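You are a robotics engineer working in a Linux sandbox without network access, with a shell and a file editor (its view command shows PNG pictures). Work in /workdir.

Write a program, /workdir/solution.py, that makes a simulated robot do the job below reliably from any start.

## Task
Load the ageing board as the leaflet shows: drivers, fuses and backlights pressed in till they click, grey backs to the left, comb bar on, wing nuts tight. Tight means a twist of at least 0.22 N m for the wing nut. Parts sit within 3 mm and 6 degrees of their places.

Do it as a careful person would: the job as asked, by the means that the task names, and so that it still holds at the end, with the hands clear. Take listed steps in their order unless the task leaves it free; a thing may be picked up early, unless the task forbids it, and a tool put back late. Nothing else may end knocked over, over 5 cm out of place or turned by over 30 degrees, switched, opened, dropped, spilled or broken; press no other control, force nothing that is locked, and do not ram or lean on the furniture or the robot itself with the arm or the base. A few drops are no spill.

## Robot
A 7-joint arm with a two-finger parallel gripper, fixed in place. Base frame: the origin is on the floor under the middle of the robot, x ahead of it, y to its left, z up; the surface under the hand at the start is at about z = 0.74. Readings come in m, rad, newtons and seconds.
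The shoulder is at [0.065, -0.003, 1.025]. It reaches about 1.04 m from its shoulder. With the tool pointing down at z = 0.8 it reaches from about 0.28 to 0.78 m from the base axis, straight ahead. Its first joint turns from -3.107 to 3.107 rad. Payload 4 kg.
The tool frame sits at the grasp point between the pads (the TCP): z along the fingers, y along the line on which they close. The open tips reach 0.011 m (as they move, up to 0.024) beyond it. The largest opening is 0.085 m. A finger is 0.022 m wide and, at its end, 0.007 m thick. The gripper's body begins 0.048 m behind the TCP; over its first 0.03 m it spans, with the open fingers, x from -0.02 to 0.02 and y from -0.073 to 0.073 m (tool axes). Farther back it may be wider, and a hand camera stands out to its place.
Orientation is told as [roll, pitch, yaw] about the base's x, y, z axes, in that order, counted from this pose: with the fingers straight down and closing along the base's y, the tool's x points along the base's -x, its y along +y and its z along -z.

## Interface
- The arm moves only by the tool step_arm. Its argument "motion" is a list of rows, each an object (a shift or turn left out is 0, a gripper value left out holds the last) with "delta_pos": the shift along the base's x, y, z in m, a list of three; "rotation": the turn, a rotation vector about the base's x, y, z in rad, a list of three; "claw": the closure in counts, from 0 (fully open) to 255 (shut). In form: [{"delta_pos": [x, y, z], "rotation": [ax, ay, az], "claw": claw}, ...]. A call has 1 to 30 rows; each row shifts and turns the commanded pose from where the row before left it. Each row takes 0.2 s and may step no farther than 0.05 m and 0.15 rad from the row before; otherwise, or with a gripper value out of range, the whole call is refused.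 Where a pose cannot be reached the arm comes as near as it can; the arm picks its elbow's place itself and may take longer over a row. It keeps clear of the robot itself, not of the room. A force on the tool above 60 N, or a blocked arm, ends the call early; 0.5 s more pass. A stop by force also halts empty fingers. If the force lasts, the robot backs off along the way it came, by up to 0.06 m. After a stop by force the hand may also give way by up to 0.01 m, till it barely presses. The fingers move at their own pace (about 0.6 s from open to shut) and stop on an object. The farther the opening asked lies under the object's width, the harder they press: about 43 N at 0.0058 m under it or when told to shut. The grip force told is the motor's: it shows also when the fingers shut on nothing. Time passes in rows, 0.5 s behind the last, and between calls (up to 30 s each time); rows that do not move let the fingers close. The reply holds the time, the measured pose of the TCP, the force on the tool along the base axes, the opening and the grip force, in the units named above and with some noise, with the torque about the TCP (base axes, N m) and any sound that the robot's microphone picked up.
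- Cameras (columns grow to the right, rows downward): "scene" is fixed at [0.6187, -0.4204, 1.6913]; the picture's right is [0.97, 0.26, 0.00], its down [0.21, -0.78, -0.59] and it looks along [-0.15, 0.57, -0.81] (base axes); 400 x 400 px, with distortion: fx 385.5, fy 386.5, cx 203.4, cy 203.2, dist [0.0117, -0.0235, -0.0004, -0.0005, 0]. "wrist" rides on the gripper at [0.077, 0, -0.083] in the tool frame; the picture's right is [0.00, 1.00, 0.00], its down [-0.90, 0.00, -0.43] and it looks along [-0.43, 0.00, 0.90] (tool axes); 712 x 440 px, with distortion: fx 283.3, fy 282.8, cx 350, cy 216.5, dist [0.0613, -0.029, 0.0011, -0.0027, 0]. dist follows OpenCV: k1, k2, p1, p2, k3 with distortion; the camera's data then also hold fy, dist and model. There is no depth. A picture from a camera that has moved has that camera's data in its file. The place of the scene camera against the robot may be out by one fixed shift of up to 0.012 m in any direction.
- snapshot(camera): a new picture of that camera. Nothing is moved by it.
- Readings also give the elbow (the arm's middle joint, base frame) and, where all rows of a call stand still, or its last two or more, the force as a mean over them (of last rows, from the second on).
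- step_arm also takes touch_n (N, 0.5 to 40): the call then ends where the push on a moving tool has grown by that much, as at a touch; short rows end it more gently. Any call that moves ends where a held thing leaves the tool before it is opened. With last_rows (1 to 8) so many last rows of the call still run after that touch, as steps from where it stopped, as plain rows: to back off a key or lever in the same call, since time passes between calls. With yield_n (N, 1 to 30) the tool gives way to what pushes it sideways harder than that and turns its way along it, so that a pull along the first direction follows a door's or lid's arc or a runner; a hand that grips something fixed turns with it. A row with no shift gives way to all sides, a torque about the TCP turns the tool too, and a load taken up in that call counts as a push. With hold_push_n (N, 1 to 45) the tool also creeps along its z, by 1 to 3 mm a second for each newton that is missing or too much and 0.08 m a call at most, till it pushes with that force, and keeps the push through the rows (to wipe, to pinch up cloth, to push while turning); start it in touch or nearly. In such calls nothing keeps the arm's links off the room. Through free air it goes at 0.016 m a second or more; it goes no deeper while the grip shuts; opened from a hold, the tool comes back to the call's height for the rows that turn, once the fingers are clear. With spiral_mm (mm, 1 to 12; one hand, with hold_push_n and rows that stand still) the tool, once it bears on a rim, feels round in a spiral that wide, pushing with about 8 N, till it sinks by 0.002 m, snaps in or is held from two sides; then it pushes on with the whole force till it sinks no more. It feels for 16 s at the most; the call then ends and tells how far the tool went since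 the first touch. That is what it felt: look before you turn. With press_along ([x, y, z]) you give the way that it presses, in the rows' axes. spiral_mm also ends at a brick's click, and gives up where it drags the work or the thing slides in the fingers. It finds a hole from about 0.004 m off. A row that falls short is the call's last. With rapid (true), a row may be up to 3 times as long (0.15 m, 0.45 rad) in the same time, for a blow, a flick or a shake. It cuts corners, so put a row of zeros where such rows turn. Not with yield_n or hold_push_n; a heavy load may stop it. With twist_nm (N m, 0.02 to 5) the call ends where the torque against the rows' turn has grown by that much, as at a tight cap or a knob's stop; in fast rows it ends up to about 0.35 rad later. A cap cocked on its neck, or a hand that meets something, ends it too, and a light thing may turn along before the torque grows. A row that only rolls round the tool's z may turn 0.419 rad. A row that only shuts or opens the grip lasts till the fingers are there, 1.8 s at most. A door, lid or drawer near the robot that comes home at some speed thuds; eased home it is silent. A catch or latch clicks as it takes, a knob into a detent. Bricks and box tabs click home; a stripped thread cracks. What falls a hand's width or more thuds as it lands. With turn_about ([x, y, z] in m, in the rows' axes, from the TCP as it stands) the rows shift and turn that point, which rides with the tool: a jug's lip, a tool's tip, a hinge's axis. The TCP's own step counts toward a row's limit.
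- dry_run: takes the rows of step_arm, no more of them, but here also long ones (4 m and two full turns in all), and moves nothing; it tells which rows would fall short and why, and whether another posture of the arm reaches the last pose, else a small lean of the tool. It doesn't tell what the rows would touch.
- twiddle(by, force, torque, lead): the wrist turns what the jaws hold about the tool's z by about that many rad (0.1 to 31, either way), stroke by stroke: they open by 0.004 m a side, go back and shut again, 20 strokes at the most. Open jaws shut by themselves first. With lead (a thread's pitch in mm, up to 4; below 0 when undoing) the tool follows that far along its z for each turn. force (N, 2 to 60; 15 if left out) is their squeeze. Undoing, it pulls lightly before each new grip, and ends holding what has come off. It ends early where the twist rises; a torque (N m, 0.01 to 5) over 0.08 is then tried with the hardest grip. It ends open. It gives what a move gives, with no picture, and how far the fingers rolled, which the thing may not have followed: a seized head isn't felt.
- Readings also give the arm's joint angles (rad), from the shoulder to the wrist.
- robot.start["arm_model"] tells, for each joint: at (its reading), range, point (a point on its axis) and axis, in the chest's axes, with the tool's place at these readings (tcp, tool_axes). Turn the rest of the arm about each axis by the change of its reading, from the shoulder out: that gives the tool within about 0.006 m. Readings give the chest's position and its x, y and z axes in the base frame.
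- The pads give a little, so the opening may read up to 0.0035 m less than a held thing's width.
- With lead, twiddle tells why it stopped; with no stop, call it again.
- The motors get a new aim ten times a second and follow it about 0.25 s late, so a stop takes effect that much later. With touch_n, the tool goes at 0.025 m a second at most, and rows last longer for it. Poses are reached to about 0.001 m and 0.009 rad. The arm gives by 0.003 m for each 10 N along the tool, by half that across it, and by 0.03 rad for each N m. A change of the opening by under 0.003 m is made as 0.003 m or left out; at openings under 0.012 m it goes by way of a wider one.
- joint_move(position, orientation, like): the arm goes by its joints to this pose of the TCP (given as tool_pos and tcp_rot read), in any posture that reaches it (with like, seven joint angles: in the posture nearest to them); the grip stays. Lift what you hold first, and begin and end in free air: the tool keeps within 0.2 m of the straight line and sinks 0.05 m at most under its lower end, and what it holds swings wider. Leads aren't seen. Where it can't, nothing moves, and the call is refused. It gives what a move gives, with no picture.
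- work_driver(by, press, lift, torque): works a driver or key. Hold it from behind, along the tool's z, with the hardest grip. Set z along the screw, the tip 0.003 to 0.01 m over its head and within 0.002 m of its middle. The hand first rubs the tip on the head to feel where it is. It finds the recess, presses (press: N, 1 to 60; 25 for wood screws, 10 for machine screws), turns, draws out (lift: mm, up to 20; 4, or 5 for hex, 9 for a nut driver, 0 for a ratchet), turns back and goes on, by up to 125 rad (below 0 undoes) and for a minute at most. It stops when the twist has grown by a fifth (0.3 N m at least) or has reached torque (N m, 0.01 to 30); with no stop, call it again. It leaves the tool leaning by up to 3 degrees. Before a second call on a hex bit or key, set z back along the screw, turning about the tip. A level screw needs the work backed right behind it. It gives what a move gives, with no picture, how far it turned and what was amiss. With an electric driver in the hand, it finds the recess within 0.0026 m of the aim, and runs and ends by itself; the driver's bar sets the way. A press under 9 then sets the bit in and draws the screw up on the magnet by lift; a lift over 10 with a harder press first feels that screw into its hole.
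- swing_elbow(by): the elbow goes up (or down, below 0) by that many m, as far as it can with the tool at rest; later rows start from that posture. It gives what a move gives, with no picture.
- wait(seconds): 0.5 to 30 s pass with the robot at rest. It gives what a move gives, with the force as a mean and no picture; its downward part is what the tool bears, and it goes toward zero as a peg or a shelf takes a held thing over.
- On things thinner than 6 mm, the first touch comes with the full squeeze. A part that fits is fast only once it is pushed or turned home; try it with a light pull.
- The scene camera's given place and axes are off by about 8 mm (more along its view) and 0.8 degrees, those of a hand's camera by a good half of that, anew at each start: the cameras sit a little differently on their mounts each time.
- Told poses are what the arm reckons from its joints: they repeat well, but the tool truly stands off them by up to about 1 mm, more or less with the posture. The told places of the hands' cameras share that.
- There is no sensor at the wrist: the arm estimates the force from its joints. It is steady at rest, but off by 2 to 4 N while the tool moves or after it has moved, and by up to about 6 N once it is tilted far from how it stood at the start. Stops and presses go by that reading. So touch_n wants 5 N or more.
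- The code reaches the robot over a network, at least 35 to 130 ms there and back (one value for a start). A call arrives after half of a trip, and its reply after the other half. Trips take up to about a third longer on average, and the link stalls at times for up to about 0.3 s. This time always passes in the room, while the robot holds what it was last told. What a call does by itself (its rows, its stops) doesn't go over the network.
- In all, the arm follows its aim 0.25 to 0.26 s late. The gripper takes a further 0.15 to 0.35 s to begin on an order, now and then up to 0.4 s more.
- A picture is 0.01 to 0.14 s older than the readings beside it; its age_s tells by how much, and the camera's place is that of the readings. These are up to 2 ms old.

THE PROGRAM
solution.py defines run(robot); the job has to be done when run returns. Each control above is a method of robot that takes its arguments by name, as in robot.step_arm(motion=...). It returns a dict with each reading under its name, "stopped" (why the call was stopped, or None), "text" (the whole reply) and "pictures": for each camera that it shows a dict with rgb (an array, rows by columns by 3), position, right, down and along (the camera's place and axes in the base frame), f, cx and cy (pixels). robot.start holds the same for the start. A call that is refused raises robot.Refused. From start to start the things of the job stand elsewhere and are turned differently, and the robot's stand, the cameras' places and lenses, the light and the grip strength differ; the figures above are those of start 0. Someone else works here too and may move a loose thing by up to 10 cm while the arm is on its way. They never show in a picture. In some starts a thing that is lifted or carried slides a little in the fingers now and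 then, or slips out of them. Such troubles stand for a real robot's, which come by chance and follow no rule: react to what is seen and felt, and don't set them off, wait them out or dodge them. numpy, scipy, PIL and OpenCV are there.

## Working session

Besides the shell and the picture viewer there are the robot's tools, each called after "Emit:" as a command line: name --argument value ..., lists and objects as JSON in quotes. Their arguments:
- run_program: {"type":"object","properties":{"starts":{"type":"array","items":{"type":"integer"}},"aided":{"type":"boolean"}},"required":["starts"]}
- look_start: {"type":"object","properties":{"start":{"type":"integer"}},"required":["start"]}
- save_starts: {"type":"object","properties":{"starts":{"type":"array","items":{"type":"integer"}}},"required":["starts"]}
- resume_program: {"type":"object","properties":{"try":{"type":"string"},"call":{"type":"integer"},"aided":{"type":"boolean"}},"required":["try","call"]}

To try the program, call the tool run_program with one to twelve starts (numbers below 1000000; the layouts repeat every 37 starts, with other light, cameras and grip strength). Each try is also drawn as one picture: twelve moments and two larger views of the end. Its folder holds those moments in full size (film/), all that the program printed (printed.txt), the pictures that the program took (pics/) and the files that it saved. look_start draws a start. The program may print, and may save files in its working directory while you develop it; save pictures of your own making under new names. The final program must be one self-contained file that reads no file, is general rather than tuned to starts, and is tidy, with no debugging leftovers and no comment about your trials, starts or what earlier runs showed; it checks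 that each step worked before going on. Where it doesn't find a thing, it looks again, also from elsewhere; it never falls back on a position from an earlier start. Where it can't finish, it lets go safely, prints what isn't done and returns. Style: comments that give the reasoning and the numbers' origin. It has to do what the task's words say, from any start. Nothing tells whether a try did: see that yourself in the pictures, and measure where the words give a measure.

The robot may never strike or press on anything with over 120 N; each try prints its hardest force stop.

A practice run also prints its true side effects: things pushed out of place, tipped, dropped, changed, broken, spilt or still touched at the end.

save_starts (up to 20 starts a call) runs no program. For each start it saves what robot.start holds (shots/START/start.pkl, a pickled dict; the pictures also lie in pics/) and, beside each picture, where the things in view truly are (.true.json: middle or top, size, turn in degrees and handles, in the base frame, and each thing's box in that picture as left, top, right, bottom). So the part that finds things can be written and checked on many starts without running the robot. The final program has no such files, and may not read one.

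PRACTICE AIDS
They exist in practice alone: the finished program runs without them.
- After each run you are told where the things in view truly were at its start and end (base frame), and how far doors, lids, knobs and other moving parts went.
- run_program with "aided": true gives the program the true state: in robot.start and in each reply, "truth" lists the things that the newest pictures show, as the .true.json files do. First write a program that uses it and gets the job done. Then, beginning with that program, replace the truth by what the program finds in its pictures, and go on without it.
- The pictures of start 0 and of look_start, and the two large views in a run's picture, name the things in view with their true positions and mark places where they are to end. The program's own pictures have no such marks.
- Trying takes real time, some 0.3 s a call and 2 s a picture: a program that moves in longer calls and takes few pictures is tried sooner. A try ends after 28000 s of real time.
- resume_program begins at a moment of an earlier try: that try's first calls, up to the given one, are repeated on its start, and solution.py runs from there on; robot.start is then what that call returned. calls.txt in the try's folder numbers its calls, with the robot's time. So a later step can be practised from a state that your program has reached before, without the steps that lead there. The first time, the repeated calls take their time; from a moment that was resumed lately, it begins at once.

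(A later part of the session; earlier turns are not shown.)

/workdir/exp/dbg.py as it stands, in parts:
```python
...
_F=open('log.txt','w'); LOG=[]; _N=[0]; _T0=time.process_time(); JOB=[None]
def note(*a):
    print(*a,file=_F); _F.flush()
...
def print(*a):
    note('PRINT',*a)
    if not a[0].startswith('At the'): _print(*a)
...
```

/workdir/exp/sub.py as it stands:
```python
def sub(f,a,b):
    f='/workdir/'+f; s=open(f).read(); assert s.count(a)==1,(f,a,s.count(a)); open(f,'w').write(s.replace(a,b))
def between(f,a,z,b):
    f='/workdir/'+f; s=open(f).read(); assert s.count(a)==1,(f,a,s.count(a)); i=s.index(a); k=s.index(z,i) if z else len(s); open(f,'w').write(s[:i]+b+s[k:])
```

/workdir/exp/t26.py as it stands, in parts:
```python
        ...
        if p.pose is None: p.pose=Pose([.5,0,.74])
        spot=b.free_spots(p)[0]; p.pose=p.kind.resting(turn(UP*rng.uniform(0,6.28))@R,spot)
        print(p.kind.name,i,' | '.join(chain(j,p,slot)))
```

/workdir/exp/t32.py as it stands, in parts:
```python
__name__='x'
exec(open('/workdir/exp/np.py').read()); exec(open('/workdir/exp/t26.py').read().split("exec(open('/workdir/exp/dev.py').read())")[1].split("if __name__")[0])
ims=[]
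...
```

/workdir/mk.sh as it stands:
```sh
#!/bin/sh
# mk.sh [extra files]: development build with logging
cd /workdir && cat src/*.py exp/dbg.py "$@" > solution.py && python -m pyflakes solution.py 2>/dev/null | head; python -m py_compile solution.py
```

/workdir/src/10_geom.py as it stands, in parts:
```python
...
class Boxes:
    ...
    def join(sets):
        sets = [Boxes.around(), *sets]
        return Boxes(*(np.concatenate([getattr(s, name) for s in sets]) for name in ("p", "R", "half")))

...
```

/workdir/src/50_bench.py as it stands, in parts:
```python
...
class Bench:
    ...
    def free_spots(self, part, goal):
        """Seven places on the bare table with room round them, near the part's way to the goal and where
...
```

Emit:
run_program --starts '[3,4,8,9,10,11]' --aided true

```text
start 3: the program crashed; ended at 1 s after 1 calls; force stops 0; side effects: none; picture: runs/026_start3/film.png
truly, at the start (base frame, m): blue comb bar middle [0.364, 0.146, 0.747], turned -49.0 degrees; silver spacer tube middle [0.754, 0.097, 0.785], turned -45.0 degrees; silver spacer tube middle [0.811, 0.04, 0.785], turned -45.0 degrees; white plug-in backlight middle [0.282, 0.453, 0.786], turned -45.0 degrees; white plug-in backlight middle [0.291, 0.551, 0.786], turned -45.0 degrees; white plug-in backlight middle [0.277, 0.353, 0.786], turned -45.0 degrees; green plug-in backlight middle [0.185, 0.445, 0.786], turned -45.0 degrees; green plug-in backlight middle [0.383, 0.459, 0.786], turned -45.0 degrees; green plug-in backlight middle [0.236, 0.499, 0.786], turned -45.0 degrees; orange plug-in backlight middle [0.337, 0.505, 0.786], turned -45.0 degrees; orange plug-in backlight middle [0.33, 0.406, 0.786], turned -45.0 degrees; orange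 plug-in backlight middle [0.231, 0.399, 0.786], turned -45.0 degrees; green driver block middle [0.77, -0.082, 0.75], turned 106.0 degrees; orange driver block middle [0.646, -0.135, 0.747], turned 59.0 degrees; white driver block middle [0.713, 0.206, 0.747], turned -147.0 degrees; purple fuse middle [0.668, 0.032, 0.757], turned -45.0 degrees
truly, at the end (base frame, m): blue comb bar middle [0.364, 0.146, 0.747], turned -49.0 degrees; silver spacer tube middle [0.754, 0.097, 0.785], turned -45.0 degrees; silver spacer tube middle [0.811, 0.04, 0.785], turned -45.0 degrees; white plug-in backlight middle [0.282, 0.453, 0.786], turned -45.0 degrees; white plug-in backlight middle [0.291, 0.551, 0.786], turned -45.0 degrees; white plug-in backlight middle [0.277, 0.353, 0.786], turned -45.0 degrees; green plug-in backlight middle [0.185, 0.445, 0.786], turned -45.0 degrees; green plug-in backlight middle [0.383, 0.459, 0.786], turned -45.0 degrees; green plug-in backlight middle [0.236, 0.499, 0.786], turned -45.0 degrees; orange plug-in backlight middle [0.337, 0.505, 0.786], turned -45.0 degrees; orange plug-in backlight middle [0.33, 0.406, 0.786], turned -45.0 degrees; orange plug-in backlight middle [0.231, 0.399, 0.786], turned -45.0 degrees; green driver block middle [0.77, -0.082, 0.75], turned 106.0 degrees; orange driver block middle [0.646, -0.135, 0.747], turned 59.0 degrees; white driver block middle [0.713, 0.206, 0.747], turned -147.0 degrees; purple fuse middle [0.668, 0.032, 0.757], turned -45.0 degrees
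Traceback (most recent call last):
  File "solution.py", line 2179, in run
    try: _run(robot)
         ~~~~^^^^^^^
  File "solution.py", line 2094, in run
    step()
    ~~~~^^
  File "solution.py", line 2070, in work
    self.eyes.survey()
    ~~~~~~~~~~~~~~~~^^
  File "solution.py", line 2148, in g
    try: r=f(*a,**k)
           ~^^^^^^^^
  File "solution.py", line 1565, in survey
    arm.move(arm.aim.raised(max(0, bench.table + 0.4 - arm.aim.p[2])), opening=FULL_OPEN)
    ~~~~~~~~^^^^^^^^^^^^^^^^^^^^^^^^^^^^^^^^^^^^^^^^^^^^^^^^^^^^^^^^^^^^^^^^^^^^^^^^^^^^^
  File "solution.py", line 549, in move
    stopped = self.rows(rows)
  File "solution.py", line 526, in rows
    stopped = self.call("step_arm", motion=rows[k:k + 30], **options)
  File "solution.py", line 2119, in _dbg
    note('    #%d %s%s t=%.0f p=%s e=%s er=%s F=%s Tz=%s w=%.1f'%(_N[0],len(a['motion']) if 'motion' in a else name,{k:v for k,v in a.items() if k not in('motion','position','orientation','like','press_along')} or '',r['time_s'],np.round(np.array(r['tool_pos'])*1e3,1),e.round(1),er.round(1),self.force,r['wrist_torque'][2],r['width']*1e3),extra or '')
    ~~~~^^^^^^^^^^^^^^^^^^^^^^^^^^^^^^^^^^^^^^^^^^^^^^^^^^^^^^^^^^^^^^^^^^^^^^^^^^^^^^^^^^^^^^^^^^^^^^^^^^^^^^^^^^^^^^^^^^^^^^^^^^^^^^^^^^^^^^^^^^^^^^^^^^^^^^^^^^^^^^^^^^^^^^^^^^^^^^^^^^^^^^^^^^^^^^^^^^^^^^^^^^^^^^^^^^^^^^^^^^^^^^^^^^^^^^^^^^^^^^^^^^^^^^^^^^^^^^^^^^^^^^^^^^^^^^^^^^^^^^^^^^^^^^^^^^^^^^^^^^^^^^^^^^^^^^^^^^^^^^^^^^^^^^^^^^^^^^^^^^^^^^^^
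  File "solution.py", line 2105, in note
    print(*a,file=_F); _F.flush()
    ~~~~~^^^^^^^^^^^^
TypeError: print() got an unexpected keyword argument 'file'

During handling of the above exception, another exception occurred:

Traceback (most recent call last):
  File "solution.py", line 2181, in run
    note(traceback.format_exc()); print(traceback.format_exc()[-600:])
    ~~~~^^^^^^^^^^^^^^^^^^^^^^^^
  File "solution.py", line 2105, in note
    print(*a,file=_F); _F.flush()
    ~~~~~^^^^^^^^^^^^
TypeError: print() got an unexpected keyword argument 'file'

start 4: the program crashed; ended at 1 s after 1 calls; force stops 0; side effects: none; picture: runs/026_start4/film.png
truly, at the start (base frame, m): blue comb bar middle [0.362, 0.11, 0.747], turned 136.0 degrees; silver spacer tube middle [0.684, 0.168, 0.785], turned -45.0 degrees; silver spacer tube middle [0.74, 0.111, 0.785], turned -45.0 degrees; white plug-in backlight middle [0.211, 0.524, 0.786], turned -45.0 degrees; white plug-in backlight middle [0.22, 0.621, 0.786], turned -45.0 degrees; white plug-in backlight middle [0.206, 0.423, 0.786], turned -45.0 degrees; green plug-in backlight middle [0.114, 0.515, 0.786], turned -45.0 degrees; green plug-in backlight middle [0.312, 0.529, 0.786], turned -45.0 degrees; green plug-in backlight middle [0.165, 0.57, 0.786], turned -45.0 degrees; orange plug-in backlight middle [0.266, 0.575, 0.786], turned -45.0 degrees; orange plug-in backlight middle [0.259, 0.476, 0.786], turned -45.0 degrees; orange plug-in backlight middle [0.16, 0.469, 0.786], turned -45.0 degrees; green driver block middle [0.79, -0.014, 0.747], turned 101.0 degrees; orange driver block middle [0.833, 0.164, 0.747], turned 159.0 degrees; white driver block middle [0.569, 0.015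, 0.75], turned -106.0 degrees; purple fuse middle [0.597, 0.102, 0.757], turned -45.0 degrees
truly, at the end (base frame, m): blue comb bar middle [0.362, 0.11, 0.747], turned 136.0 degrees; silver spacer tube middle [0.684, 0.168, 0.785], turned -45.0 degrees; silver spacer tube middle [0.74, 0.111, 0.785], turned -45.0 degrees; white plug-in backlight middle [0.211, 0.524, 0.786], turned -45.0 degrees; white plug-in backlight middle [0.22, 0.621, 0.786], turned -45.0 degrees; white plug-in backlight middle [0.206, 0.423, 0.786], turned -45.0 degrees; green plug-in backlight middle [0.114, 0.515, 0.786], turned -45.0 degrees; green plug-in backlight middle [0.312, 0.529, 0.786], turned -45.0 degrees; green plug-in backlight middle [0.165, 0.57, 0.786], turned -45.0 degrees; orange plug-in backlight middle [0.266, 0.575, 0.786], turned -45.0 degrees; orange plug-in backlight middle [0.259, 0.476, 0.786], turned -45.0 degrees; orange plug-in backlight middle [0.16, 0.469, 0.786], turned -45.0 degrees; green driver block middle [0.79, -0.014, 0.747], turned 101.0 degrees; orange driver block middle [0.833, 0.164, 0.747], turned 159.0 degrees; white driver block middle [0.569, 0.015, 0.75], turned -106.0 degrees; purple fuse middle [0.597, 0.102, 0.757], turned -45.0 degrees
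Traceback (most recent call last):
  File "solution.py", line 2179, in run
    try: _run(robot)
         ~~~~^^^^^^^
  File "solution.py", line 2094, in run
    step()
    ~~~~^^
  File "solution.py", line 2070, in work
    self.eyes.survey()
    ~~~~~~~~~~~~~~~~^^
  File "solution.py", line 2148, in g
    try: r=f(*a,**k)
           ~^^^^^^^^
  File "solution.py", line 1565, in survey
    arm.move(arm.aim.raised(max(0, bench.table + 0.4 - arm.aim.p[2])), opening=FULL_OPEN)
    ~~~~~~~~^^^^^^^^^^^^^^^^^^^^^^^^^^^^^^^^^^^^^^^^^^^^^^^^^^^^^^^^^^^^^^^^^^^^^^^^^^^^^
  File "solution.py", line 549, in move
    stopped = self.rows(rows)
  File "solution.py", line 526, in rows
    stopped = self.call("step_arm", motion=rows[k:k + 30], **options)
  File "solution.py", line 2119, in _dbg
    note('    #%d %s%s t=%.0f p=%s e=%s er=%s F=%s Tz=%s w=%.1f'%(_N[0],len(a['motion']) if 'motion' in a else name,{k:v for k,v in a.items() if k not in('motion','position','orientation','like','press_along')} or '',r['time_s'],np.round(np.array(r['tool_pos'])*1e3,1),e.round(1),er.round(1),self.force,r['wrist_torque'][2],r['width']*1e3),extra or '')
    ~~~~^^^^^^^^^^^^^^^^^^^^^^^^^^^^^^^^^^^^^^^^^^^^^^^^^^^^^^^^^^^^^^^^^^^^^^^^^^^^^^^^^^^^^^^^^^^^^^^^^^^^^^^^^^^^^^^^^^^^^^^^^^^^^^^^^^^^^^^^^^^^^^^^^^^^^^^^^^^^^^^^^^^^^^^^^^^^^^^^^^^^^^^^^^^^^^^^^^^^^^^^^^^^^^^^^^^^^^^^^^^^^^^^^^^^^^^^^^^^^^^^^^^^^^^^^^^^^^^^^^^^^^^^^^^^^^^^^^^^^^^^^^^^^^^^^^^^^^^^^^^^^^^^^^^^^^^^^^^^^^^^^^^^^^^^^^^^^^^^^^^^^^^^
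  File "solution.py", line 2105, in note
    print(*a,file=_F); _F.flush()
    ~~~~~^^^^^^^^^^^^
TypeError: print() got an unexpected keyword argument 'file'

During handling of the above exception, another exception occurred:

Traceback (most recent call last):
  File "solution.py", line 2181, in run
    note(traceback.format_exc()); print(traceback.format_exc()[-600:])
    ~~~~^^^^^^^^^^^^^^^^^^^^^^^^
  File "solution.py", line 2105, in note
    print(*a,file=_F); _F.flush()
    ~~~~~^^^^^^^^^^^^
TypeError: print() got an unexpected keyword argument 'file'

start 8: the program crashed; ended at 1 s after 1 calls; force stops 0; side effects: none; picture: runs/026_start8/film.png
truly, at the start (base frame, m): blue comb bar middle [0.359, 0.2, 0.747], turned -45.0 degrees; silver spacer tube middle [0.719, 0.203, 0.785], turned -45.0 degrees; silver spacer tube middle [0.776, 0.146, 0.785], turned -45.0 degrees; white plug-in backlight middle [0.247, 0.559, 0.786], turned -45.0 degrees; white plug-in backlight middle [0.255, 0.657, 0.786], turned -45.0 degrees; white plug-in backlight middle [0.241, 0.459, 0.786], turned -45.0 degrees; green plug-in backlight middle [0.149, 0.551, 0.786], turned -45.0 degrees; green plug-in backlight middle [0.347, 0.565, 0.786], turned -45.0 degrees; green plug-in backlight middle [0.201, 0.605, 0.786], turned -45.0 degrees; orange plug-in backlight middle [0.301, 0.611, 0.786], turned -45.0 degrees; orange plug-in backlight middle [0.294, 0.512, 0.786], turned -45.0 degrees; orange plug-in backlight middle [0.195, 0.505, 0.786], turned -45.0 degrees; green driver block middle [0.773, 0.276, 0.747], turned -67.0 degrees; orange driver block middle [0.586, 0.138, 0.751], turned 166.0 degrees; white driver block middle [0.438, 0.187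, 0.747], turned -149.0 degrees; purple fuse middle [0.633, 0.138, 0.757], turned -45.0 degrees
truly, at the end (base frame, m): blue comb bar middle [0.359, 0.2, 0.747], turned -45.0 degrees; silver spacer tube middle [0.719, 0.203, 0.785], turned -45.0 degrees; silver spacer tube middle [0.776, 0.146, 0.785], turned -45.0 degrees; white plug-in backlight middle [0.247, 0.559, 0.786], turned -45.0 degrees; white plug-in backlight middle [0.255, 0.657, 0.786], turned -45.0 degrees; white plug-in backlight middle [0.241, 0.459, 0.786], turned -45.0 degrees; green plug-in backlight middle [0.149, 0.551, 0.786], turned -45.0 degrees; green plug-in backlight middle [0.347, 0.565, 0.786], turned -45.0 degrees; green plug-in backlight middle [0.201, 0.605, 0.786], turned -45.0 degrees; orange plug-in backlight middle [0.301, 0.611, 0.786], turned -45.0 degrees; orange plug-in backlight middle [0.294, 0.512, 0.786], turned -45.0 degrees; orange plug-in backlight middle [0.195, 0.505, 0.786], turned -45.0 degrees; green driver block middle [0.773, 0.276, 0.747], turned -67.0 degrees; orange driver block middle [0.586, 0.138, 0.751], turned 166.0 degrees; white driver block middle [0.438, 0.187, 0.747], turned -149.0 degrees; purple fuse middle [0.633, 0.138, 0.757], turned -45.0 degrees
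Traceback (most recent call last):
  File "solution.py", line 2179, in run
    try: _run(robot)
         ~~~~^^^^^^^
  File "solution.py", line 2094, in run
    step()
    ~~~~^^
  File "solution.py", line 2070, in work
    self.eyes.survey()
    ~~~~~~~~~~~~~~~~^^
  File "solution.py", line 2148, in g
    try: r=f(*a,**k)
           ~^^^^^^^^
  File "solution.py", line 1565, in survey
    arm.move(arm.aim.raised(max(0, bench.table + 0.4 - arm.aim.p[2])), opening=FULL_OPEN)
    ~~~~~~~~^^^^^^^^^^^^^^^^^^^^^^^^^^^^^^^^^^^^^^^^^^^^^^^^^^^^^^^^^^^^^^^^^^^^^^^^^^^^^
  File "solution.py", line 549, in move
    stopped = self.rows(rows)
  File "solution.py", line 526, in rows
    stopped = self.call("step_arm", motion=rows[k:k + 30], **options)
  File "solution.py", line 2119, in _dbg
    note('    #%d %s%s t=%.0f p=%s e=%s er=%s F=%s Tz=%s w=%.1f'%(_N[0],len(a['motion']) if 'motion' in a else name,{k:v for k,v in a.items() if k not in('motion','position','orientation','like','press_along')} or '',r['time_s'],np.round(np.array(r['tool_pos'])*1e3,1),e.round(1),er.round(1),self.force,r['wrist_torque'][2],r['width']*1e3),extra or '')
    ~~~~^^^^^^^^^^^^^^^^^^^^^^^^^^^^^^^^^^^^^^^^^^^^^^^^^^^^^^^^^^^^^^^^^^^^^^^^^^^^^^^^^^^^^^^^^^^^^^^^^^^^^^^^^^^^^^^^^^^^^^^^^^^^^^^^^^^^^^^^^^^^^^^^^^^^^^^^^^^^^^^^^^^^^^^^^^^^^^^^^^^^^^^^^^^^^^^^^^^^^^^^^^^^^^^^^^^^^^^^^^^^^^^^^^^^^^^^^^^^^^^^^^^^^^^^^^^^^^^^^^^^^^^^^^^^^^^^^^^^^^^^^^^^^^^^^^^^^^^^^^^^^^^^^^^^^^^^^^^^^^^^^^^^^^^^^^^^^^^^^^^^^^^^
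  File "solution.py", line 2105, in note
    print(*a,file=_F); _F.flush()
    ~~~~~^^^^^^^^^^^^
TypeError: print() got an unexpected keyword argument 'file'

During handling of the above exception, another exception occurred:

Traceback (most recent call last):
  File "solution.py", line 2181, in run
    note(traceback.format_exc()); print(traceback.format_exc()[-600:])
    ~~~~^^^^^^^^^^^^^^^^^^^^^^^^
  File "solution.py", line 2105, in note
    print(*a,file=_F); _F.flush()
    ~~~~~^^^^^^^^^^^^
TypeError: print() got an unexpected keyword argument 'file'

start 9: the program crashed; ended at 2 s after 1 calls; force stops 0; side effects: none; picture: runs/026_start9/film.png
truly, at the start (base frame, m): blue comb bar middle [0.445, 0.093, 0.747], turned 134.0 degrees; silver spacer tube middle [0.79, 0.062, 0.785], turned -45.0 degrees; silver spacer tube middle [0.846, 0.005, 0.785], turned -45.0 degrees; white plug-in backlight middle [0.317, 0.418, 0.786], turned -45.0 degrees; white plug-in backlight middle [0.326, 0.515, 0.786], turned -45.0 degrees; white plug-in backlight middle [0.312, 0.317, 0.786], turned -45.0 degrees; green plug-in backlight middle [0.22, 0.409, 0.786], turned -45.0 degrees; green plug-in backlight middle [0.418, 0.423, 0.786], turned -45.0 degrees; green plug-in backlight middle [0.271, 0.464, 0.786], turned -45.0 degrees; orange plug-in backlight middle [0.372, 0.469, 0.786], turned -45.0 degrees; orange plug-in backlight middle [0.365, 0.37, 0.786], turned -45.0 degrees; orange plug-in backlight middle [0.266, 0.363, 0.786], turned -45.0 degrees; green driver block middle [0.884, -0.164, 0.747], turned -17.0 degrees; orange driver block middle [0.616, 0.004, 0.747], turned -34.0 degrees; white driver block middle [0.75, 0.228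, 0.747], turned 96.0 degrees; wing nut middle [0.684, -0.118, 0.748], turned 60.0 degrees
truly, at the end (base frame, m): blue comb bar middle [0.445, 0.093, 0.747], turned 134.0 degrees; silver spacer tube middle [0.79, 0.062, 0.785], turned -45.0 degrees; silver spacer tube middle [0.846, 0.005, 0.785], turned -45.0 degrees; white plug-in backlight middle [0.317, 0.418, 0.786], turned -45.0 degrees; white plug-in backlight middle [0.326, 0.515, 0.786], turned -45.0 degrees; white plug-in backlight middle [0.312, 0.317, 0.786], turned -45.0 degrees; green plug-in backlight middle [0.22, 0.409, 0.786], turned -45.0 degrees; green plug-in backlight middle [0.418, 0.423, 0.786], turned -45.0 degrees; green plug-in backlight middle [0.271, 0.464, 0.786], turned -45.0 degrees; orange plug-in backlight middle [0.372, 0.469, 0.786], turned -45.0 degrees; orange plug-in backlight middle [0.365, 0.37, 0.786], turned -45.0 degrees; orange plug-in backlight middle [0.266, 0.363, 0.786], turned -45.0 degrees; green driver block middle [0.884, -0.164, 0.747], turned -17.0 degrees; orange driver block middle [0.616, 0.004, 0.747], turned -34.0 degrees; white driver block middle [0.75, 0.228, 0.747], turned 96.0 degrees; wing nut middle [0.684, -0.118, 0.748], turned 60.0 degrees
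Traceback (most recent call last):
  File "solution.py", line 2179, in run
    try: _run(robot)
         ~~~~^^^^^^^
  File "solution.py", line 2094, in run
    step()
    ~~~~^^
  File "solution.py", line 2070, in work
    self.eyes.survey()
    ~~~~~~~~~~~~~~~~^^
  File "solution.py", line 2148, in g
    try: r=f(*a,**k)
           ~^^^^^^^^
  File "solution.py", line 1565, in survey
    arm.move(arm.aim.raised(max(0, bench.table + 0.4 - arm.aim.p[2])), opening=FULL_OPEN)
    ~~~~~~~~^^^^^^^^^^^^^^^^^^^^^^^^^^^^^^^^^^^^^^^^^^^^^^^^^^^^^^^^^^^^^^^^^^^^^^^^^^^^^
  File "solution.py", line 549, in move
    stopped = self.rows(rows)
  File "solution.py", line 526, in rows
    stopped = self.call("step_arm", motion=rows[k:k + 30], **options)
  File "solution.py", line 2119, in _dbg
    note('    #%d %s%s t=%.0f p=%s e=%s er=%s F=%s Tz=%s w=%.1f'%(_N[0],len(a['motion']) if 'motion' in a else name,{k:v for k,v in a.items() if k not in('motion','position','orientation','like','press_along')} or '',r['time_s'],np.round(np.array(r['tool_pos'])*1e3,1),e.round(1),er.round(1),self.force,r['wrist_torque'][2],r['width']*1e3),extra or '')
    ~~~~^^^^^^^^^^^^^^^^^^^^^^^^^^^^^^^^^^^^^^^^^^^^^^^^^^^^^^^^^^^^^^^^^^^^^^^^^^^^^^^^^^^^^^^^^^^^^^^^^^^^^^^^^^^^^^^^^^^^^^^^^^^^^^^^^^^^^^^^^^^^^^^^^^^^^^^^^^^^^^^^^^^^^^^^^^^^^^^^^^^^^^^^^^^^^^^^^^^^^^^^^^^^^^^^^^^^^^^^^^^^^^^^^^^^^^^^^^^^^^^^^^^^^^^^^^^^^^^^^^^^^^^^^^^^^^^^^^^^^^^^^^^^^^^^^^^^^^^^^^^^^^^^^^^^^^^^^^^^^^^^^^^^^^^^^^^^^^^^^^^^^^^^
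  File "solution.py", line 2105, in note
    print(*a,file=_F); _F.flush()
    ~~~~~^^^^^^^^^^^^
TypeError: print() got an unexpected keyword argument 'file'

During handling of the above exception, another exception occurred:

Traceback (most recent call last):
  File "solution.py", line 2181, in run
    note(traceback.format_exc()); print(traceback.format_exc()[-600:])
    ~~~~^^^^^^^^^^^^^^^^^^^^^^^^
  File "solution.py", line 2105, in note
    print(*a,file=_F); _F.flush()
    ~~~~~^^^^^^^^^^^^
TypeError: print() got an unexpected keyword argument 'file'

start 10: the program crashed; ended at 1 s after 1 calls; force stops 0; side effects: none; picture: runs/026_start10/film.png
truly, at the start (base frame, m): blue comb bar middle [0.432, 0.06, 0.747], turned -44.0 degrees; silver spacer tube middle [0.719, 0.132, 0.785], turned -45.0 degrees; silver spacer tube middle [0.776, 0.076, 0.785], turned -45.0 degrees; white plug-in backlight middle [0.247, 0.489, 0.786], turned -45.0 degrees; white plug-in backlight middle [0.255, 0.586, 0.786], turned -45.0 degrees; white plug-in backlight middle [0.241, 0.388, 0.786], turned -45.0 degrees; green plug-in backlight middle [0.149, 0.48, 0.786], turned -45.0 degrees; green plug-in backlight middle [0.347, 0.494, 0.786], turned -45.0 degrees; green plug-in backlight middle [0.201, 0.535, 0.786], turned -45.0 degrees; orange plug-in backlight middle [0.301, 0.54, 0.786], turned -45.0 degrees; orange plug-in backlight middle [0.294, 0.441, 0.786], turned -45.0 degrees; orange plug-in backlight middle [0.195, 0.434, 0.786], turned -45.0 degrees; green driver block middle [0.775, -0.002, 0.75], turned 115.0 degrees; orange driver block middle [0.57, 0.324, 0.747], turned -82.0 degrees; white driver block middle [0.731, 0.061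, 0.751], turned 21.0 degrees; purple fuse middle [0.633, 0.067, 0.757], turned -45.0 degrees
truly, at the end (base frame, m): blue comb bar middle [0.432, 0.06, 0.747], turned -44.0 degrees; silver spacer tube middle [0.719, 0.132, 0.785], turned -45.0 degrees; silver spacer tube middle [0.776, 0.076, 0.785], turned -45.0 degrees; white plug-in backlight middle [0.247, 0.489, 0.786], turned -45.0 degrees; white plug-in backlight middle [0.255, 0.586, 0.786], turned -45.0 degrees; white plug-in backlight middle [0.241, 0.388, 0.786], turned -45.0 degrees; green plug-in backlight middle [0.149, 0.48, 0.786], turned -45.0 degrees; green plug-in backlight middle [0.347, 0.494, 0.786], turned -45.0 degrees; green plug-in backlight middle [0.201, 0.535, 0.786], turned -45.0 degrees; orange plug-in backlight middle [0.301, 0.54, 0.786], turned -45.0 degrees; orange plug-in backlight middle [0.294, 0.441, 0.786], turned -45.0 degrees; orange plug-in backlight middle [0.195, 0.434, 0.786], turned -45.0 degrees; green driver block middle [0.775, -0.002, 0.75], turned 115.0 degrees; orange driver block middle [0.57, 0.324, 0.747], turned -82.0 degrees; white driver block middle [0.731, 0.061, 0.751], turned 21.0 degrees; purple fuse middle [0.633, 0.067, 0.757], turned -45.0 degrees
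Traceback (most recent call last):
  File "solution.py", line 2179, in run
    try: _run(robot)
         ~~~~^^^^^^^
  File "solution.py", line 2094, in run
    step()
    ~~~~^^
  File "solution.py", line 2070, in work
    self.eyes.survey()
    ~~~~~~~~~~~~~~~~^^
  File "solution.py", line 2148, in g
    try: r=f(*a,**k)
           ~^^^^^^^^
  File "solution.py", line 1565, in survey
    arm.move(arm.aim.raised(max(0, bench.table + 0.4 - arm.aim.p[2])), opening=FULL_OPEN)
    ~~~~~~~~^^^^^^^^^^^^^^^^^^^^^^^^^^^^^^^^^^^^^^^^^^^^^^^^^^^^^^^^^^^^^^^^^^^^^^^^^^^^^
  File "solution.py", line 549, in move
    stopped = self.rows(rows)
  File "solution.py", line 526, in rows
    stopped = self.call("step_arm", motion=rows[k:k + 30], **options)
  File "solution.py", line 2119, in _dbg
    note('    #%d %s%s t=%.0f p=%s e=%s er=%s F=%s Tz=%s w=%.1f'%(_N[0],len(a['motion']) if 'motion' in a else name,{k:v for k,v in a.items() if k not in('motion','position','orientation','like','press_along')} or '',r['time_s'],np.round(np.array(r['tool_pos'])*1e3,1),e.round(1),er.round(1),self.force,r['wrist_torque'][2],r['width']*1e3),extra or '')
    ~~~~^^^^^^^^^^^^^^^^^^^^^^^^^^^^^^^^^^^^^^^^^^^^^^^^^^^^^^^^^^^^^^^^^^^^^^^^^^^^^^^^^^^^^^^^^^^^^^^^^^^^^^^^^^^^^^^^^^^^^^^^^^^^^^^^^^^^^^^^^^^^^^^^^^^^^^^^^^^^^^^^^^^^^^^^^^^^^^^^^^^^^^^^^^^^^^^^^^^^^^^^^^^^^^^^^^^^^^^^^^^^^^^^^^^^^^^^^^^^^^^^^^^^^^^^^^^^^^^^^^^^^^^^^^^^^^^^^^^^^^^^^^^^^^^^^^^^^^^^^^^^^^^^^^^^^^^^^^^^^^^^^^^^^^^^^^^^^^^^^^^^^^^^
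  File "solution.py", line 2105, in note
    print(*a,file=_F); _F.flush()
    ~~~~~^^^^^^^^^^^^
TypeError: print() got an unexpected keyword argument 'file'

During handling of the above exception, another exception occurred:

Traceback (most recent call last):
  File "solution.py", line 2181, in run
    note(traceback.format_exc()); print(traceback.format_exc()[-600:])
    ~~~~^^^^^^^^^^^^^^^^^^^^^^^^
  File "solution.py", line 2105, in note
    print(*a,file=_F); _F.flush()
    ~~~~~^^^^^^^^^^^^
TypeError: print() got an unexpected keyword argument 'file'

start 11: the program crashed; ended at 2 s after 1 calls; force stops 0; side effects: none; picture: runs/026_start11/film.png
truly, at the start (base frame, m): blue comb bar middle [0.345, 0.233, 0.747], turned -50.0 degrees; silver spacer tube middle [0.684, 0.168, 0.785], turned -45.0 degrees; silver spacer tube middle [0.74, 0.111, 0.785], turned -45.0 degrees; white plug-in backlight middle [0.211, 0.524, 0.786], turned -45.0 degrees; white plug-in backlight middle [0.22, 0.621, 0.786], turned -45.0 degrees; white plug-in backlight middle [0.206, 0.423, 0.786], turned -45.0 degrees; green plug-in backlight middle [0.114, 0.515, 0.786], turned -45.0 degrees; green plug-in backlight middle [0.312, 0.529, 0.786], turned -45.0 degrees; green plug-in backlight middle [0.165, 0.57, 0.786], turned -45.0 degrees; orange plug-in backlight middle [0.266, 0.575, 0.786], turned -45.0 degrees; orange plug-in backlight middle [0.259, 0.476, 0.786], turned -45.0 degrees; orange plug-in backlight middle [0.16, 0.469, 0.786], turned -45.0 degrees; green driver block middle [0.712, -0.074, 0.747], turned -103.0 degrees; orange driver block middle [0.754, 0.061, 0.751], turned -54.0 degrees; white driver block middle [0.663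, 0.338, 0.747], turned 96.0 degrees; purple fuse middle [0.597, 0.102, 0.757], turned -45.0 degrees
truly, at the end (base frame, m): blue comb bar middle [0.345, 0.233, 0.747], turned -50.0 degrees; silver spacer tube middle [0.684, 0.168, 0.785], turned -45.0 degrees; silver spacer tube middle [0.74, 0.111, 0.785], turned -45.0 degrees; white plug-in backlight middle [0.211, 0.524, 0.786], turned -45.0 degrees; white plug-in backlight middle [0.22, 0.621, 0.786], turned -45.0 degrees; white plug-in backlight middle [0.206, 0.423, 0.786], turned -45.0 degrees; green plug-in backlight middle [0.114, 0.515, 0.786], turned -45.0 degrees; green plug-in backlight middle [0.312, 0.529, 0.786], turned -45.0 degrees; green plug-in backlight middle [0.165, 0.57, 0.786], turned -45.0 degrees; orange plug-in backlight middle [0.266, 0.575, 0.786], turned -45.0 degrees; orange plug-in backlight middle [0.259, 0.476, 0.786], turned -45.0 degrees; orange plug-in backlight middle [0.16, 0.469, 0.786], turned -45.0 degrees; green driver block middle [0.712, -0.074, 0.747], turned -103.0 degrees; orange driver block middle [0.754, 0.061, 0.751], turned -54.0 degrees; white driver block middle [0.663, 0.338, 0.747], turned 96.0 degrees; purple fuse middle [0.597, 0.102, 0.757], turned -45.0 degrees
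Traceback (most recent call last):
  File "solution.py", line 2179, in run
    try: _run(robot)
         ~~~~^^^^^^^
  File "solution.py", line 2094, in run
    step()
    ~~~~^^
  File "solution.py", line 2070, in work
    self.eyes.survey()
    ~~~~~~~~~~~~~~~~^^
  File "solution.py", line 2148, in g
    try: r=f(*a,**k)
           ~^^^^^^^^
  File "solution.py", line 1565, in survey
    arm.move(arm.aim.raised(max(0, bench.table + 0.4 - arm.aim.p[2])), opening=FULL_OPEN)
    ~~~~~~~~^^^^^^^^^^^^^^^^^^^^^^^^^^^^^^^^^^^^^^^^^^^^^^^^^^^^^^^^^^^^^^^^^^^^^^^^^^^^^
  File "solution.py", line 549, in move
    stopped = self.rows(rows)
  File "solution.py", line 526, in rows
    stopped = self.call("step_arm", motion=rows[k:k + 30], **options)
  File "solution.py", line 2119, in _dbg
    note('    #%d %s%s t=%.0f p=%s e=%s er=%s F=%s Tz=%s w=%.1f'%(_N[0],len(a['motion']) if 'motion' in a else name,{k:v for k,v in a.items() if k not in('motion','position','orientation','like','press_along')} or '',r['time_s'],np.round(np.array(r['tool_pos'])*1e3,1),e.round(1),er.round(1),self.force,r['wrist_torque'][2],r['width']*1e3),extra or '')
    ~~~~^^^^^^^^^^^^^^^^^^^^^^^^^^^^^^^^^^^^^^^^^^^^^^^^^^^^^^^^^^^^^^^^^^^^^^^^^^^^^^^^^^^^^^^^^^^^^^^^^^^^^^^^^^^^^^^^^^^^^^^^^^^^^^^^^^^^^^^^^^^^^^^^^^^^^^^^^^^^^^^^^^^^^^^^^^^^^^^^^^^^^^^^^^^^^^^^^^^^^^^^^^^^^^^^^^^^^^^^^^^^^^^^^^^^^^^^^^^^^^^^^^^^^^^^^^^^^^^^^^^^^^^^^^^^^^^^^^^^^^^^^^^^^^^^^^^^^^^^^^^^^^^^^^^^^^^^^^^^^^^^^^^^^^^^^^^^^^^^^^^^^^^^
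  File "solution.py", line 2105, in note
    print(*a,file=_F); _F.flush()
    ~~~~~^^^^^^^^^^^^
TypeError: print() got an unexpected keyword argument 'file'

During handling of the above exception, another exception occurred:

Traceback (most recent call last):
  File "solution.py", line 2181, in run
    note(traceback.format_exc()); print(traceback.format_exc()[-600:])
    ~~~~^^^^^^^^^^^^^^^^^^^^^^^^
  File "solution.py", line 2105, in note
    print(*a,file=_F); _F.flush()
    ~~~~~^^^^^^^^^^^^
TypeError: print() got an unexpected keyword argument 'file'
```

```bash
cd /workdir && python - <<'E'
exec(open('exp/sub.py').read())
sub('exp/dbg.py',"    print(*a,file=_F); _F.flush()","    _F.write(' '.join(map(str,a))+'\\n'); _F.flush()")
sub('exp/dbg.py',"note(traceback.format_exc()); print(traceback.format_exc()[-600:])","note(traceback.format_exc()); print(traceback.format_exc()[-200:])")
sub('exp/t26.py',"b.free_spots(p)[0]","b.free_spots(p,b.board.p)[0]")
E
./mk.sh && ls runs | tail -20 && cat exp/dev.py | head -60 && timeout 550 python exp/t26.py 025_start7 1 2>&1 | cut -c1-330
```

```text
022_start6
023_start0
023_start2
023_start22
023_start3
023_start5
023_start6
023_start7
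023_start8
024_start8
025_start0
025_start3
025_start6
025_start7
026_start10
026_start11
026_start3
026_start4
026_start8
026_start9
import pickle,glob,sys,time
for f in sorted(glob.glob('/workdir/src/*.py')): exec(compile(open(f).read(),f,'exec'))
np.set_printoptions(suppress=True,linewidth=170,precision=3)
@functools.lru_cache(None)
def loadlog(run): return pickle.load(open(f'/workdir/runs/{run}/log.pkl','rb'))
def rpose(r): return Pose(r['tool_pos'],Rotation.from_euler('xyz',r['tcp_rot']).as_matrix()@TOOL_DOWN)
def mkview(l,gain=1,mount=Pose()): return View(l[1],hand_boxes(l[2]['width'])[:9].at(rpose(l[2])),gain,mount)
def draw(view,model,pose,s=2,crop=None,col=(0,0,255),im=None,screens=Boxes.around(),mid=None):
    if im is None: im=cv2.resize(np.clip(view.rgb[:,:,::-1],0,255).astype('u1'),None,fx=s,fy=s,interpolation=cv2.INTER_CUBIC)
    pts,_,_=model.outline(view,pose,screens,1.0)
    for p in view.pixels(pose(pts)):
        q=np.rint((p+0.5)*s-0.5).astype(int)
        if 0<=q[0]<im.shape[1] and 0<=q[1]<im.shape[0]: im[q[1],q[0]]=col
    if crop:
        c=(view.pixels(pose(model.start.mean(0) if mid is None else mid))*s).astype(int); im=cv2.copyMakeBorder(im,crop,crop,crop,crop,0)
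        c=np.clip(c,0,[im.shape[1]-2*crop,im.shape[0]-2*crop]); im=im[c[1]:c[1]+2*crop,c[0]:c[0]+2*crop]
    return im
def montage(ims,cols,out='/workdir/v/a.png'):
    ims=[cv2.cvtColor(i,cv2.COLOR_GRAY2BGR) if i.ndim==2 else i for i in ims]
    h=max(i.shape[0] for i in ims); w=max(i.shape[1] for i in ims)
    ims=[cv2.copyMakeBorder(i,0,h-i.shape[0],0,w-i.shape[1],0) for i in ims]
    cols=min(cols,len(ims))
    while len(ims)%cols: ims.append(np.zeros_like(ims[0]))
    cv2.imwrite(out,np.vstack([np.hstack(ims[i:i+cols]) for i in range(0,len(ims),cols)]))
def pp(P): return '%s %s'%(np.round(P.p*1e3,1),np.round(Rotation.from_matrix(P.R).as_euler('ZYX',degrees=True),1))
import warnings; warnings.filterwarnings('ignore',message='Gimbal')
import json
from PIL import Image
KINDS={k.name:k for k in (DRIVER,FUSE,CARD,TUBE,BAR,NUT)}
def _ps(o): return None if o is None else Pose(o[1],o[2])
def entry(run,n):
    return [e for e in loadlog(run) if e['n']<=n][-1]
@functools.lru_cache(None)
def _pics(run): return [(f[:-5],json.load(open(f))) for f in sorted(glob.glob(f'/workdir/runs/{run}/pics/*_wrist.json'),key=lambda f:int(f.split('/')[-1].split('_')[0]))[1:]]
def picture(run,n):
    L=loadlog(run); k=[e['n'] for e in L].index(n); P=_pics(run)
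    f,d=P[k] if len(P)==len(L) else min(P,key=lambda p:np.linalg.norm(p[1]['position']-_ps(L[k]['tool'])(CAMERA)))
    assert np.linalg.norm(d['position']-_ps(L[k]['tool'])(CAMERA))<0.003
    return dict(d,rgb=np.array(Image.open(f+'.png').convert('RGB')))
def view_of(run,e,mount=None):
    if isinstance(e,int): e=entry(run,e)
    v=View(picture(run,e['n']),hand_boxes(e['width'])[:9].at(_ps(e['tool'])),e['gain'],mount or _ps(e['mount'])); v.n=e['n']; v.truth=e['truth']; return v
class FakeRobot:
    class Refused(Exception): pass
    def __init__(s,k=0): s.start=pickle.load(open(f'/workdir/shots/{k}/start.pkl','rb'))
def state(run,n):
    e=entry(run,n); j=Job(FakeRobot()); b=j.bench
    b.board,b.plate,b.rack,b.leaflet=map(_ps,e['fix']); b.table=e['table']; b.rim=e['rim']; b.zone_colours=e['zones']
    b.specks,b.speck_colours=e['specks'][0].astype(float),e['specks'][1].astype(int)
    for name,col,pose,fit_ in e['parts']:
        p=Part(KINDS[name],col,_ps(pose)); p.fitted=fit_; b.parts.append(p)
    t=_ps(e['tool']); j.arm.aim=t; j.arm.reply=dict(j.arm.reply,tool_pos=t.p,tcp_rot=Rotation.from_matrix(t.R@TOOL_DOWN).as_euler('xyz'),width=e['width'])
    j.eyes.mount=_ps(e['mount'])
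    if e['held']: j.held=_ps(e['held'][1])
    return j
def bgr(v,s=1): return cv2.resize(np.clip(v.rgb[:,:,::-1],0,255).astype('u1'),None,fx=s,fy=s,interpolation=cv2.INTER_AREA if s<1 else cv2.INTER_CUBIC)
exec(open('/workdir/exp/cases.py').read())
driver 0 w=24/34 d=10.7 yaw 22 lean -5 roll 0 -> stage yaw 90 lean -5 tilt 90 (3s) | w=24/34 d=9.0 yaw -92 lean 60 roll -0 -> HOME yaw 24 lean -30 tilt 0 (0s)
driver 1 w=14/24 d=11.0 yaw 91 lean -10 roll 0 -> stage yaw -91 lean -10 tilt 90 (3s) | w=14/24 d=11.0 yaw -92 lean 50 roll -0 -> HOME yaw -64 lean -40 tilt 0 (3s)
driver 2 w=24/34 d=10.9 yaw 69 lean -40 roll 0 -> stage yaw 91 lean 50 tilt 90 (3s) | w=24/34 d=9.1 yaw -92 lean 60 roll 0 -> HOME yaw 24 lean -30 tilt 0 (0s)
fuse 0 w=19/29 d=3.1 yaw 84 lean 55 roll -0 -> stage yaw -134 lean -35 tilt 0 (2s) | w=5/15 d=10.0 yaw -45 lean 0 roll -0 -> HOME yaw -62 lean 0 tilt 0 (0s)
fuse 1 w=5/15 d=11.0 yaw -58 lean -5 roll -0 -> stage yaw 90 lean -5 tilt 90 (3s) | w=5/15 d=6.7 yaw 92 lean 65 roll 0 -> HOME yaw -61 lean -25 tilt 0 (3s)
fuse 2 w=5/15 d=11.0 yaw -17 lean -5 roll 0 -> stage yaw -90 lean -5 tilt 180 (3s) | w=5/15 d=9.0 yaw 91 lean 60 roll -0 -> stage yaw 89 lean -30 tilt 90 (3s) | w=5/15 d=6.7 yaw 92 lean 65 roll 0 -> HOME yaw -61 lean -25 tilt 0 (3s)
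backlight 0 w=38/48 d=2.4 yaw -49 lean -0 roll 0 -> stage yaw -63 lean 0 tilt 90 (3s) | w=38/48 d=1.7 yaw -64 lean 65 roll 0 -> stage yaw 76 lean -25 tilt 0 (2s) | w=3/14 d=10.8 yaw -13 lean 0 roll -0 -> HOME yaw 24 lean -0 tilt 0 (0s)
backlight 1 w=38/48 d=2.4 yaw -18 lean -0 roll -0 -> stage yaw -63 lean -0 tilt 90 (2s) | w=38/48 d=1.6 yaw 116 lean -40 roll -0 -> stage yaw 79 lean 50 tilt 0 (2s) | w=3/14 d=10.8 yaw -13 lean 0 roll -0 -> HOME yaw 24 lean -0 tilt 0 (0s)
backlight 2 w=3/14 d=11.0 yaw -59 lean -5 roll 0 -> stage yaw -63 lean -5 tilt 90 (2s) | w=3/14 d=6.9 yaw -65 lean 65 roll -0 -> HOME yaw -156 lean -25 tilt 0 (2s)
backlight 3 w=3/14 d=10.8 yaw -68 lean 50 roll 0 -> stage yaw -1 lean -40 tilt 0 (2s) | w=3/14 d=10.8 yaw -1 lean 0 roll -0 -> HOME yaw 24 lean -0 tilt 0 (0s)
spacer tube 0 w=18/28 d=6.9 yaw -77 lean 45 roll 0 -> HOME yaw 70 lean -45 tilt 0 (0s)
wing nut 0 w=38/48 d=10.7 yaw -79 lean 0 roll 0 -> HOME yaw 11 lean -0 tilt 0 (0s)
wing nut 1 w=38/48 d=6.0 yaw 26 lean -25 roll 0 -> stage yaw -92 lean 37 tilt 28 (2s) | w=38/48 d=10.7 yaw 90 lean 0 roll 0 -> HOME yaw 11 lean -0 tilt 0 (0s)
wing nut 2 w=38/48 d=6.7 yaw 12 lean -0 roll 0 -> stage yaw 119 lean -31 tilt 90 (2s) | w=38/48 d=6.5 yaw -59 lean -40 roll 0 -> stage yaw -61 lean 22 tilt 28 (2s) | w=38/48 d=10.7 yaw -60 lean 0 roll 0 -> HOME yaw 11 lean -0 tilt 0 (0s)
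wing nut 3 w=38/48 d=4.0 yaw 17 lean -15 roll -0 -> stage yaw 91 lean 44 tilt 121 (3s) | w=38/48 d=4.5 yaw -92 lean 55 roll -0 -> stage yaw -59 lean -38 tilt 28 (2s) | w=38/48 d=10.7 yaw -60 lean 0 roll 0 -> HOME yaw 11 lean -0 tilt 0 (0s)
wing nut 4 w=37/47 d=2.8 yaw 69 lean -5 roll 0 -> stage yaw -80 lean 64 tilt 28 (2s) | w=38/48 d=10.7 yaw -60 lean 0 roll 0 -> HOME yaw 11 lean -0 tilt 0 (0s)
```

Emit:
run_program --starts '[3]' --aided true

```text
start 3: the program ran to its end; ended at 600 s after 342 calls; force stops 0; side effects: none; picture: runs/027_start3/film.png
truly, at the start (base frame, m): blue comb bar middle [0.364, 0.146, 0.747], turned -49.0 degrees; silver spacer tube middle [0.754, 0.097, 0.785], turned -45.0 degrees; silver spacer tube middle [0.811, 0.04, 0.785], turned -45.0 degrees; white plug-in backlight middle [0.282, 0.453, 0.786], turned -45.0 degrees; white plug-in backlight middle [0.291, 0.551, 0.786], turned -45.0 degrees; white plug-in backlight middle [0.277, 0.353, 0.786], turned -45.0 degrees; green plug-in backlight middle [0.185, 0.445, 0.786], turned -45.0 degrees; green plug-in backlight middle [0.383, 0.459, 0.786], turned -45.0 degrees; green plug-in backlight middle [0.236, 0.499, 0.786], turned -45.0 degrees; orange plug-in backlight middle [0.337, 0.505, 0.786], turned -45.0 degrees; orange plug-in backlight middle [0.33, 0.406, 0.786], turned -45.0 degrees; orange plug-in backlight middle [0.231, 0.399, 0.786], turned -45.0 degrees; green driver block middle [0.77, -0.082, 0.75], turned 106.0 degrees; orange driver block middle [0.646, -0.135, 0.747], turned 59.0 degrees; white driver block middle [0.713, 0.206, 0.747], turned -147.0 degrees; purple fuse middle [0.668, 0.032, 0.757], turned -45.0 degrees
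truly, at the end (base frame, m): blue comb bar middle [0.364, 0.146, 0.747], turned -49.0 degrees; silver spacer tube middle [0.754, 0.097, 0.785], turned -45.0 degrees; silver spacer tube middle [0.811, 0.04, 0.785], turned -45.0 degrees; white plug-in backlight middle [0.277, 0.353, 0.786], turned -45.0 degrees; green plug-in backlight middle [0.185, 0.445, 0.786], turned -45.0 degrees; green plug-in backlight middle [0.383, 0.459, 0.786], turned -45.0 degrees; orange plug-in backlight middle [0.337, 0.505, 0.786], turned -45.0 degrees; orange plug-in backlight middle [0.231, 0.399, 0.786], turned -45.0 degrees; orange driver block middle [0.54, 0.17, 0.779], turned -45.0 degrees; purple fuse middle [0.571, 0.066, 0.744], turned -65.0 degrees; purple fuse middle [0.746, -0.046, 0.757], turned -45.0 degrees; wing nut middle [0.563, 0.046, 0.748], turned 135.0 degrees; wing nut middle [0.704, -0.068, 0.754], turned -34.0 degrees
  drag %s'%(r and (pp(r[0]),(r[1]*1e3).round())))
                                    ~~~~~~~~~~~^^~~~~~~~~~~~~~~~~~~~~~~~~~~~~~~~~~~~~
TypeError: not all arguments converted during string formatting
```

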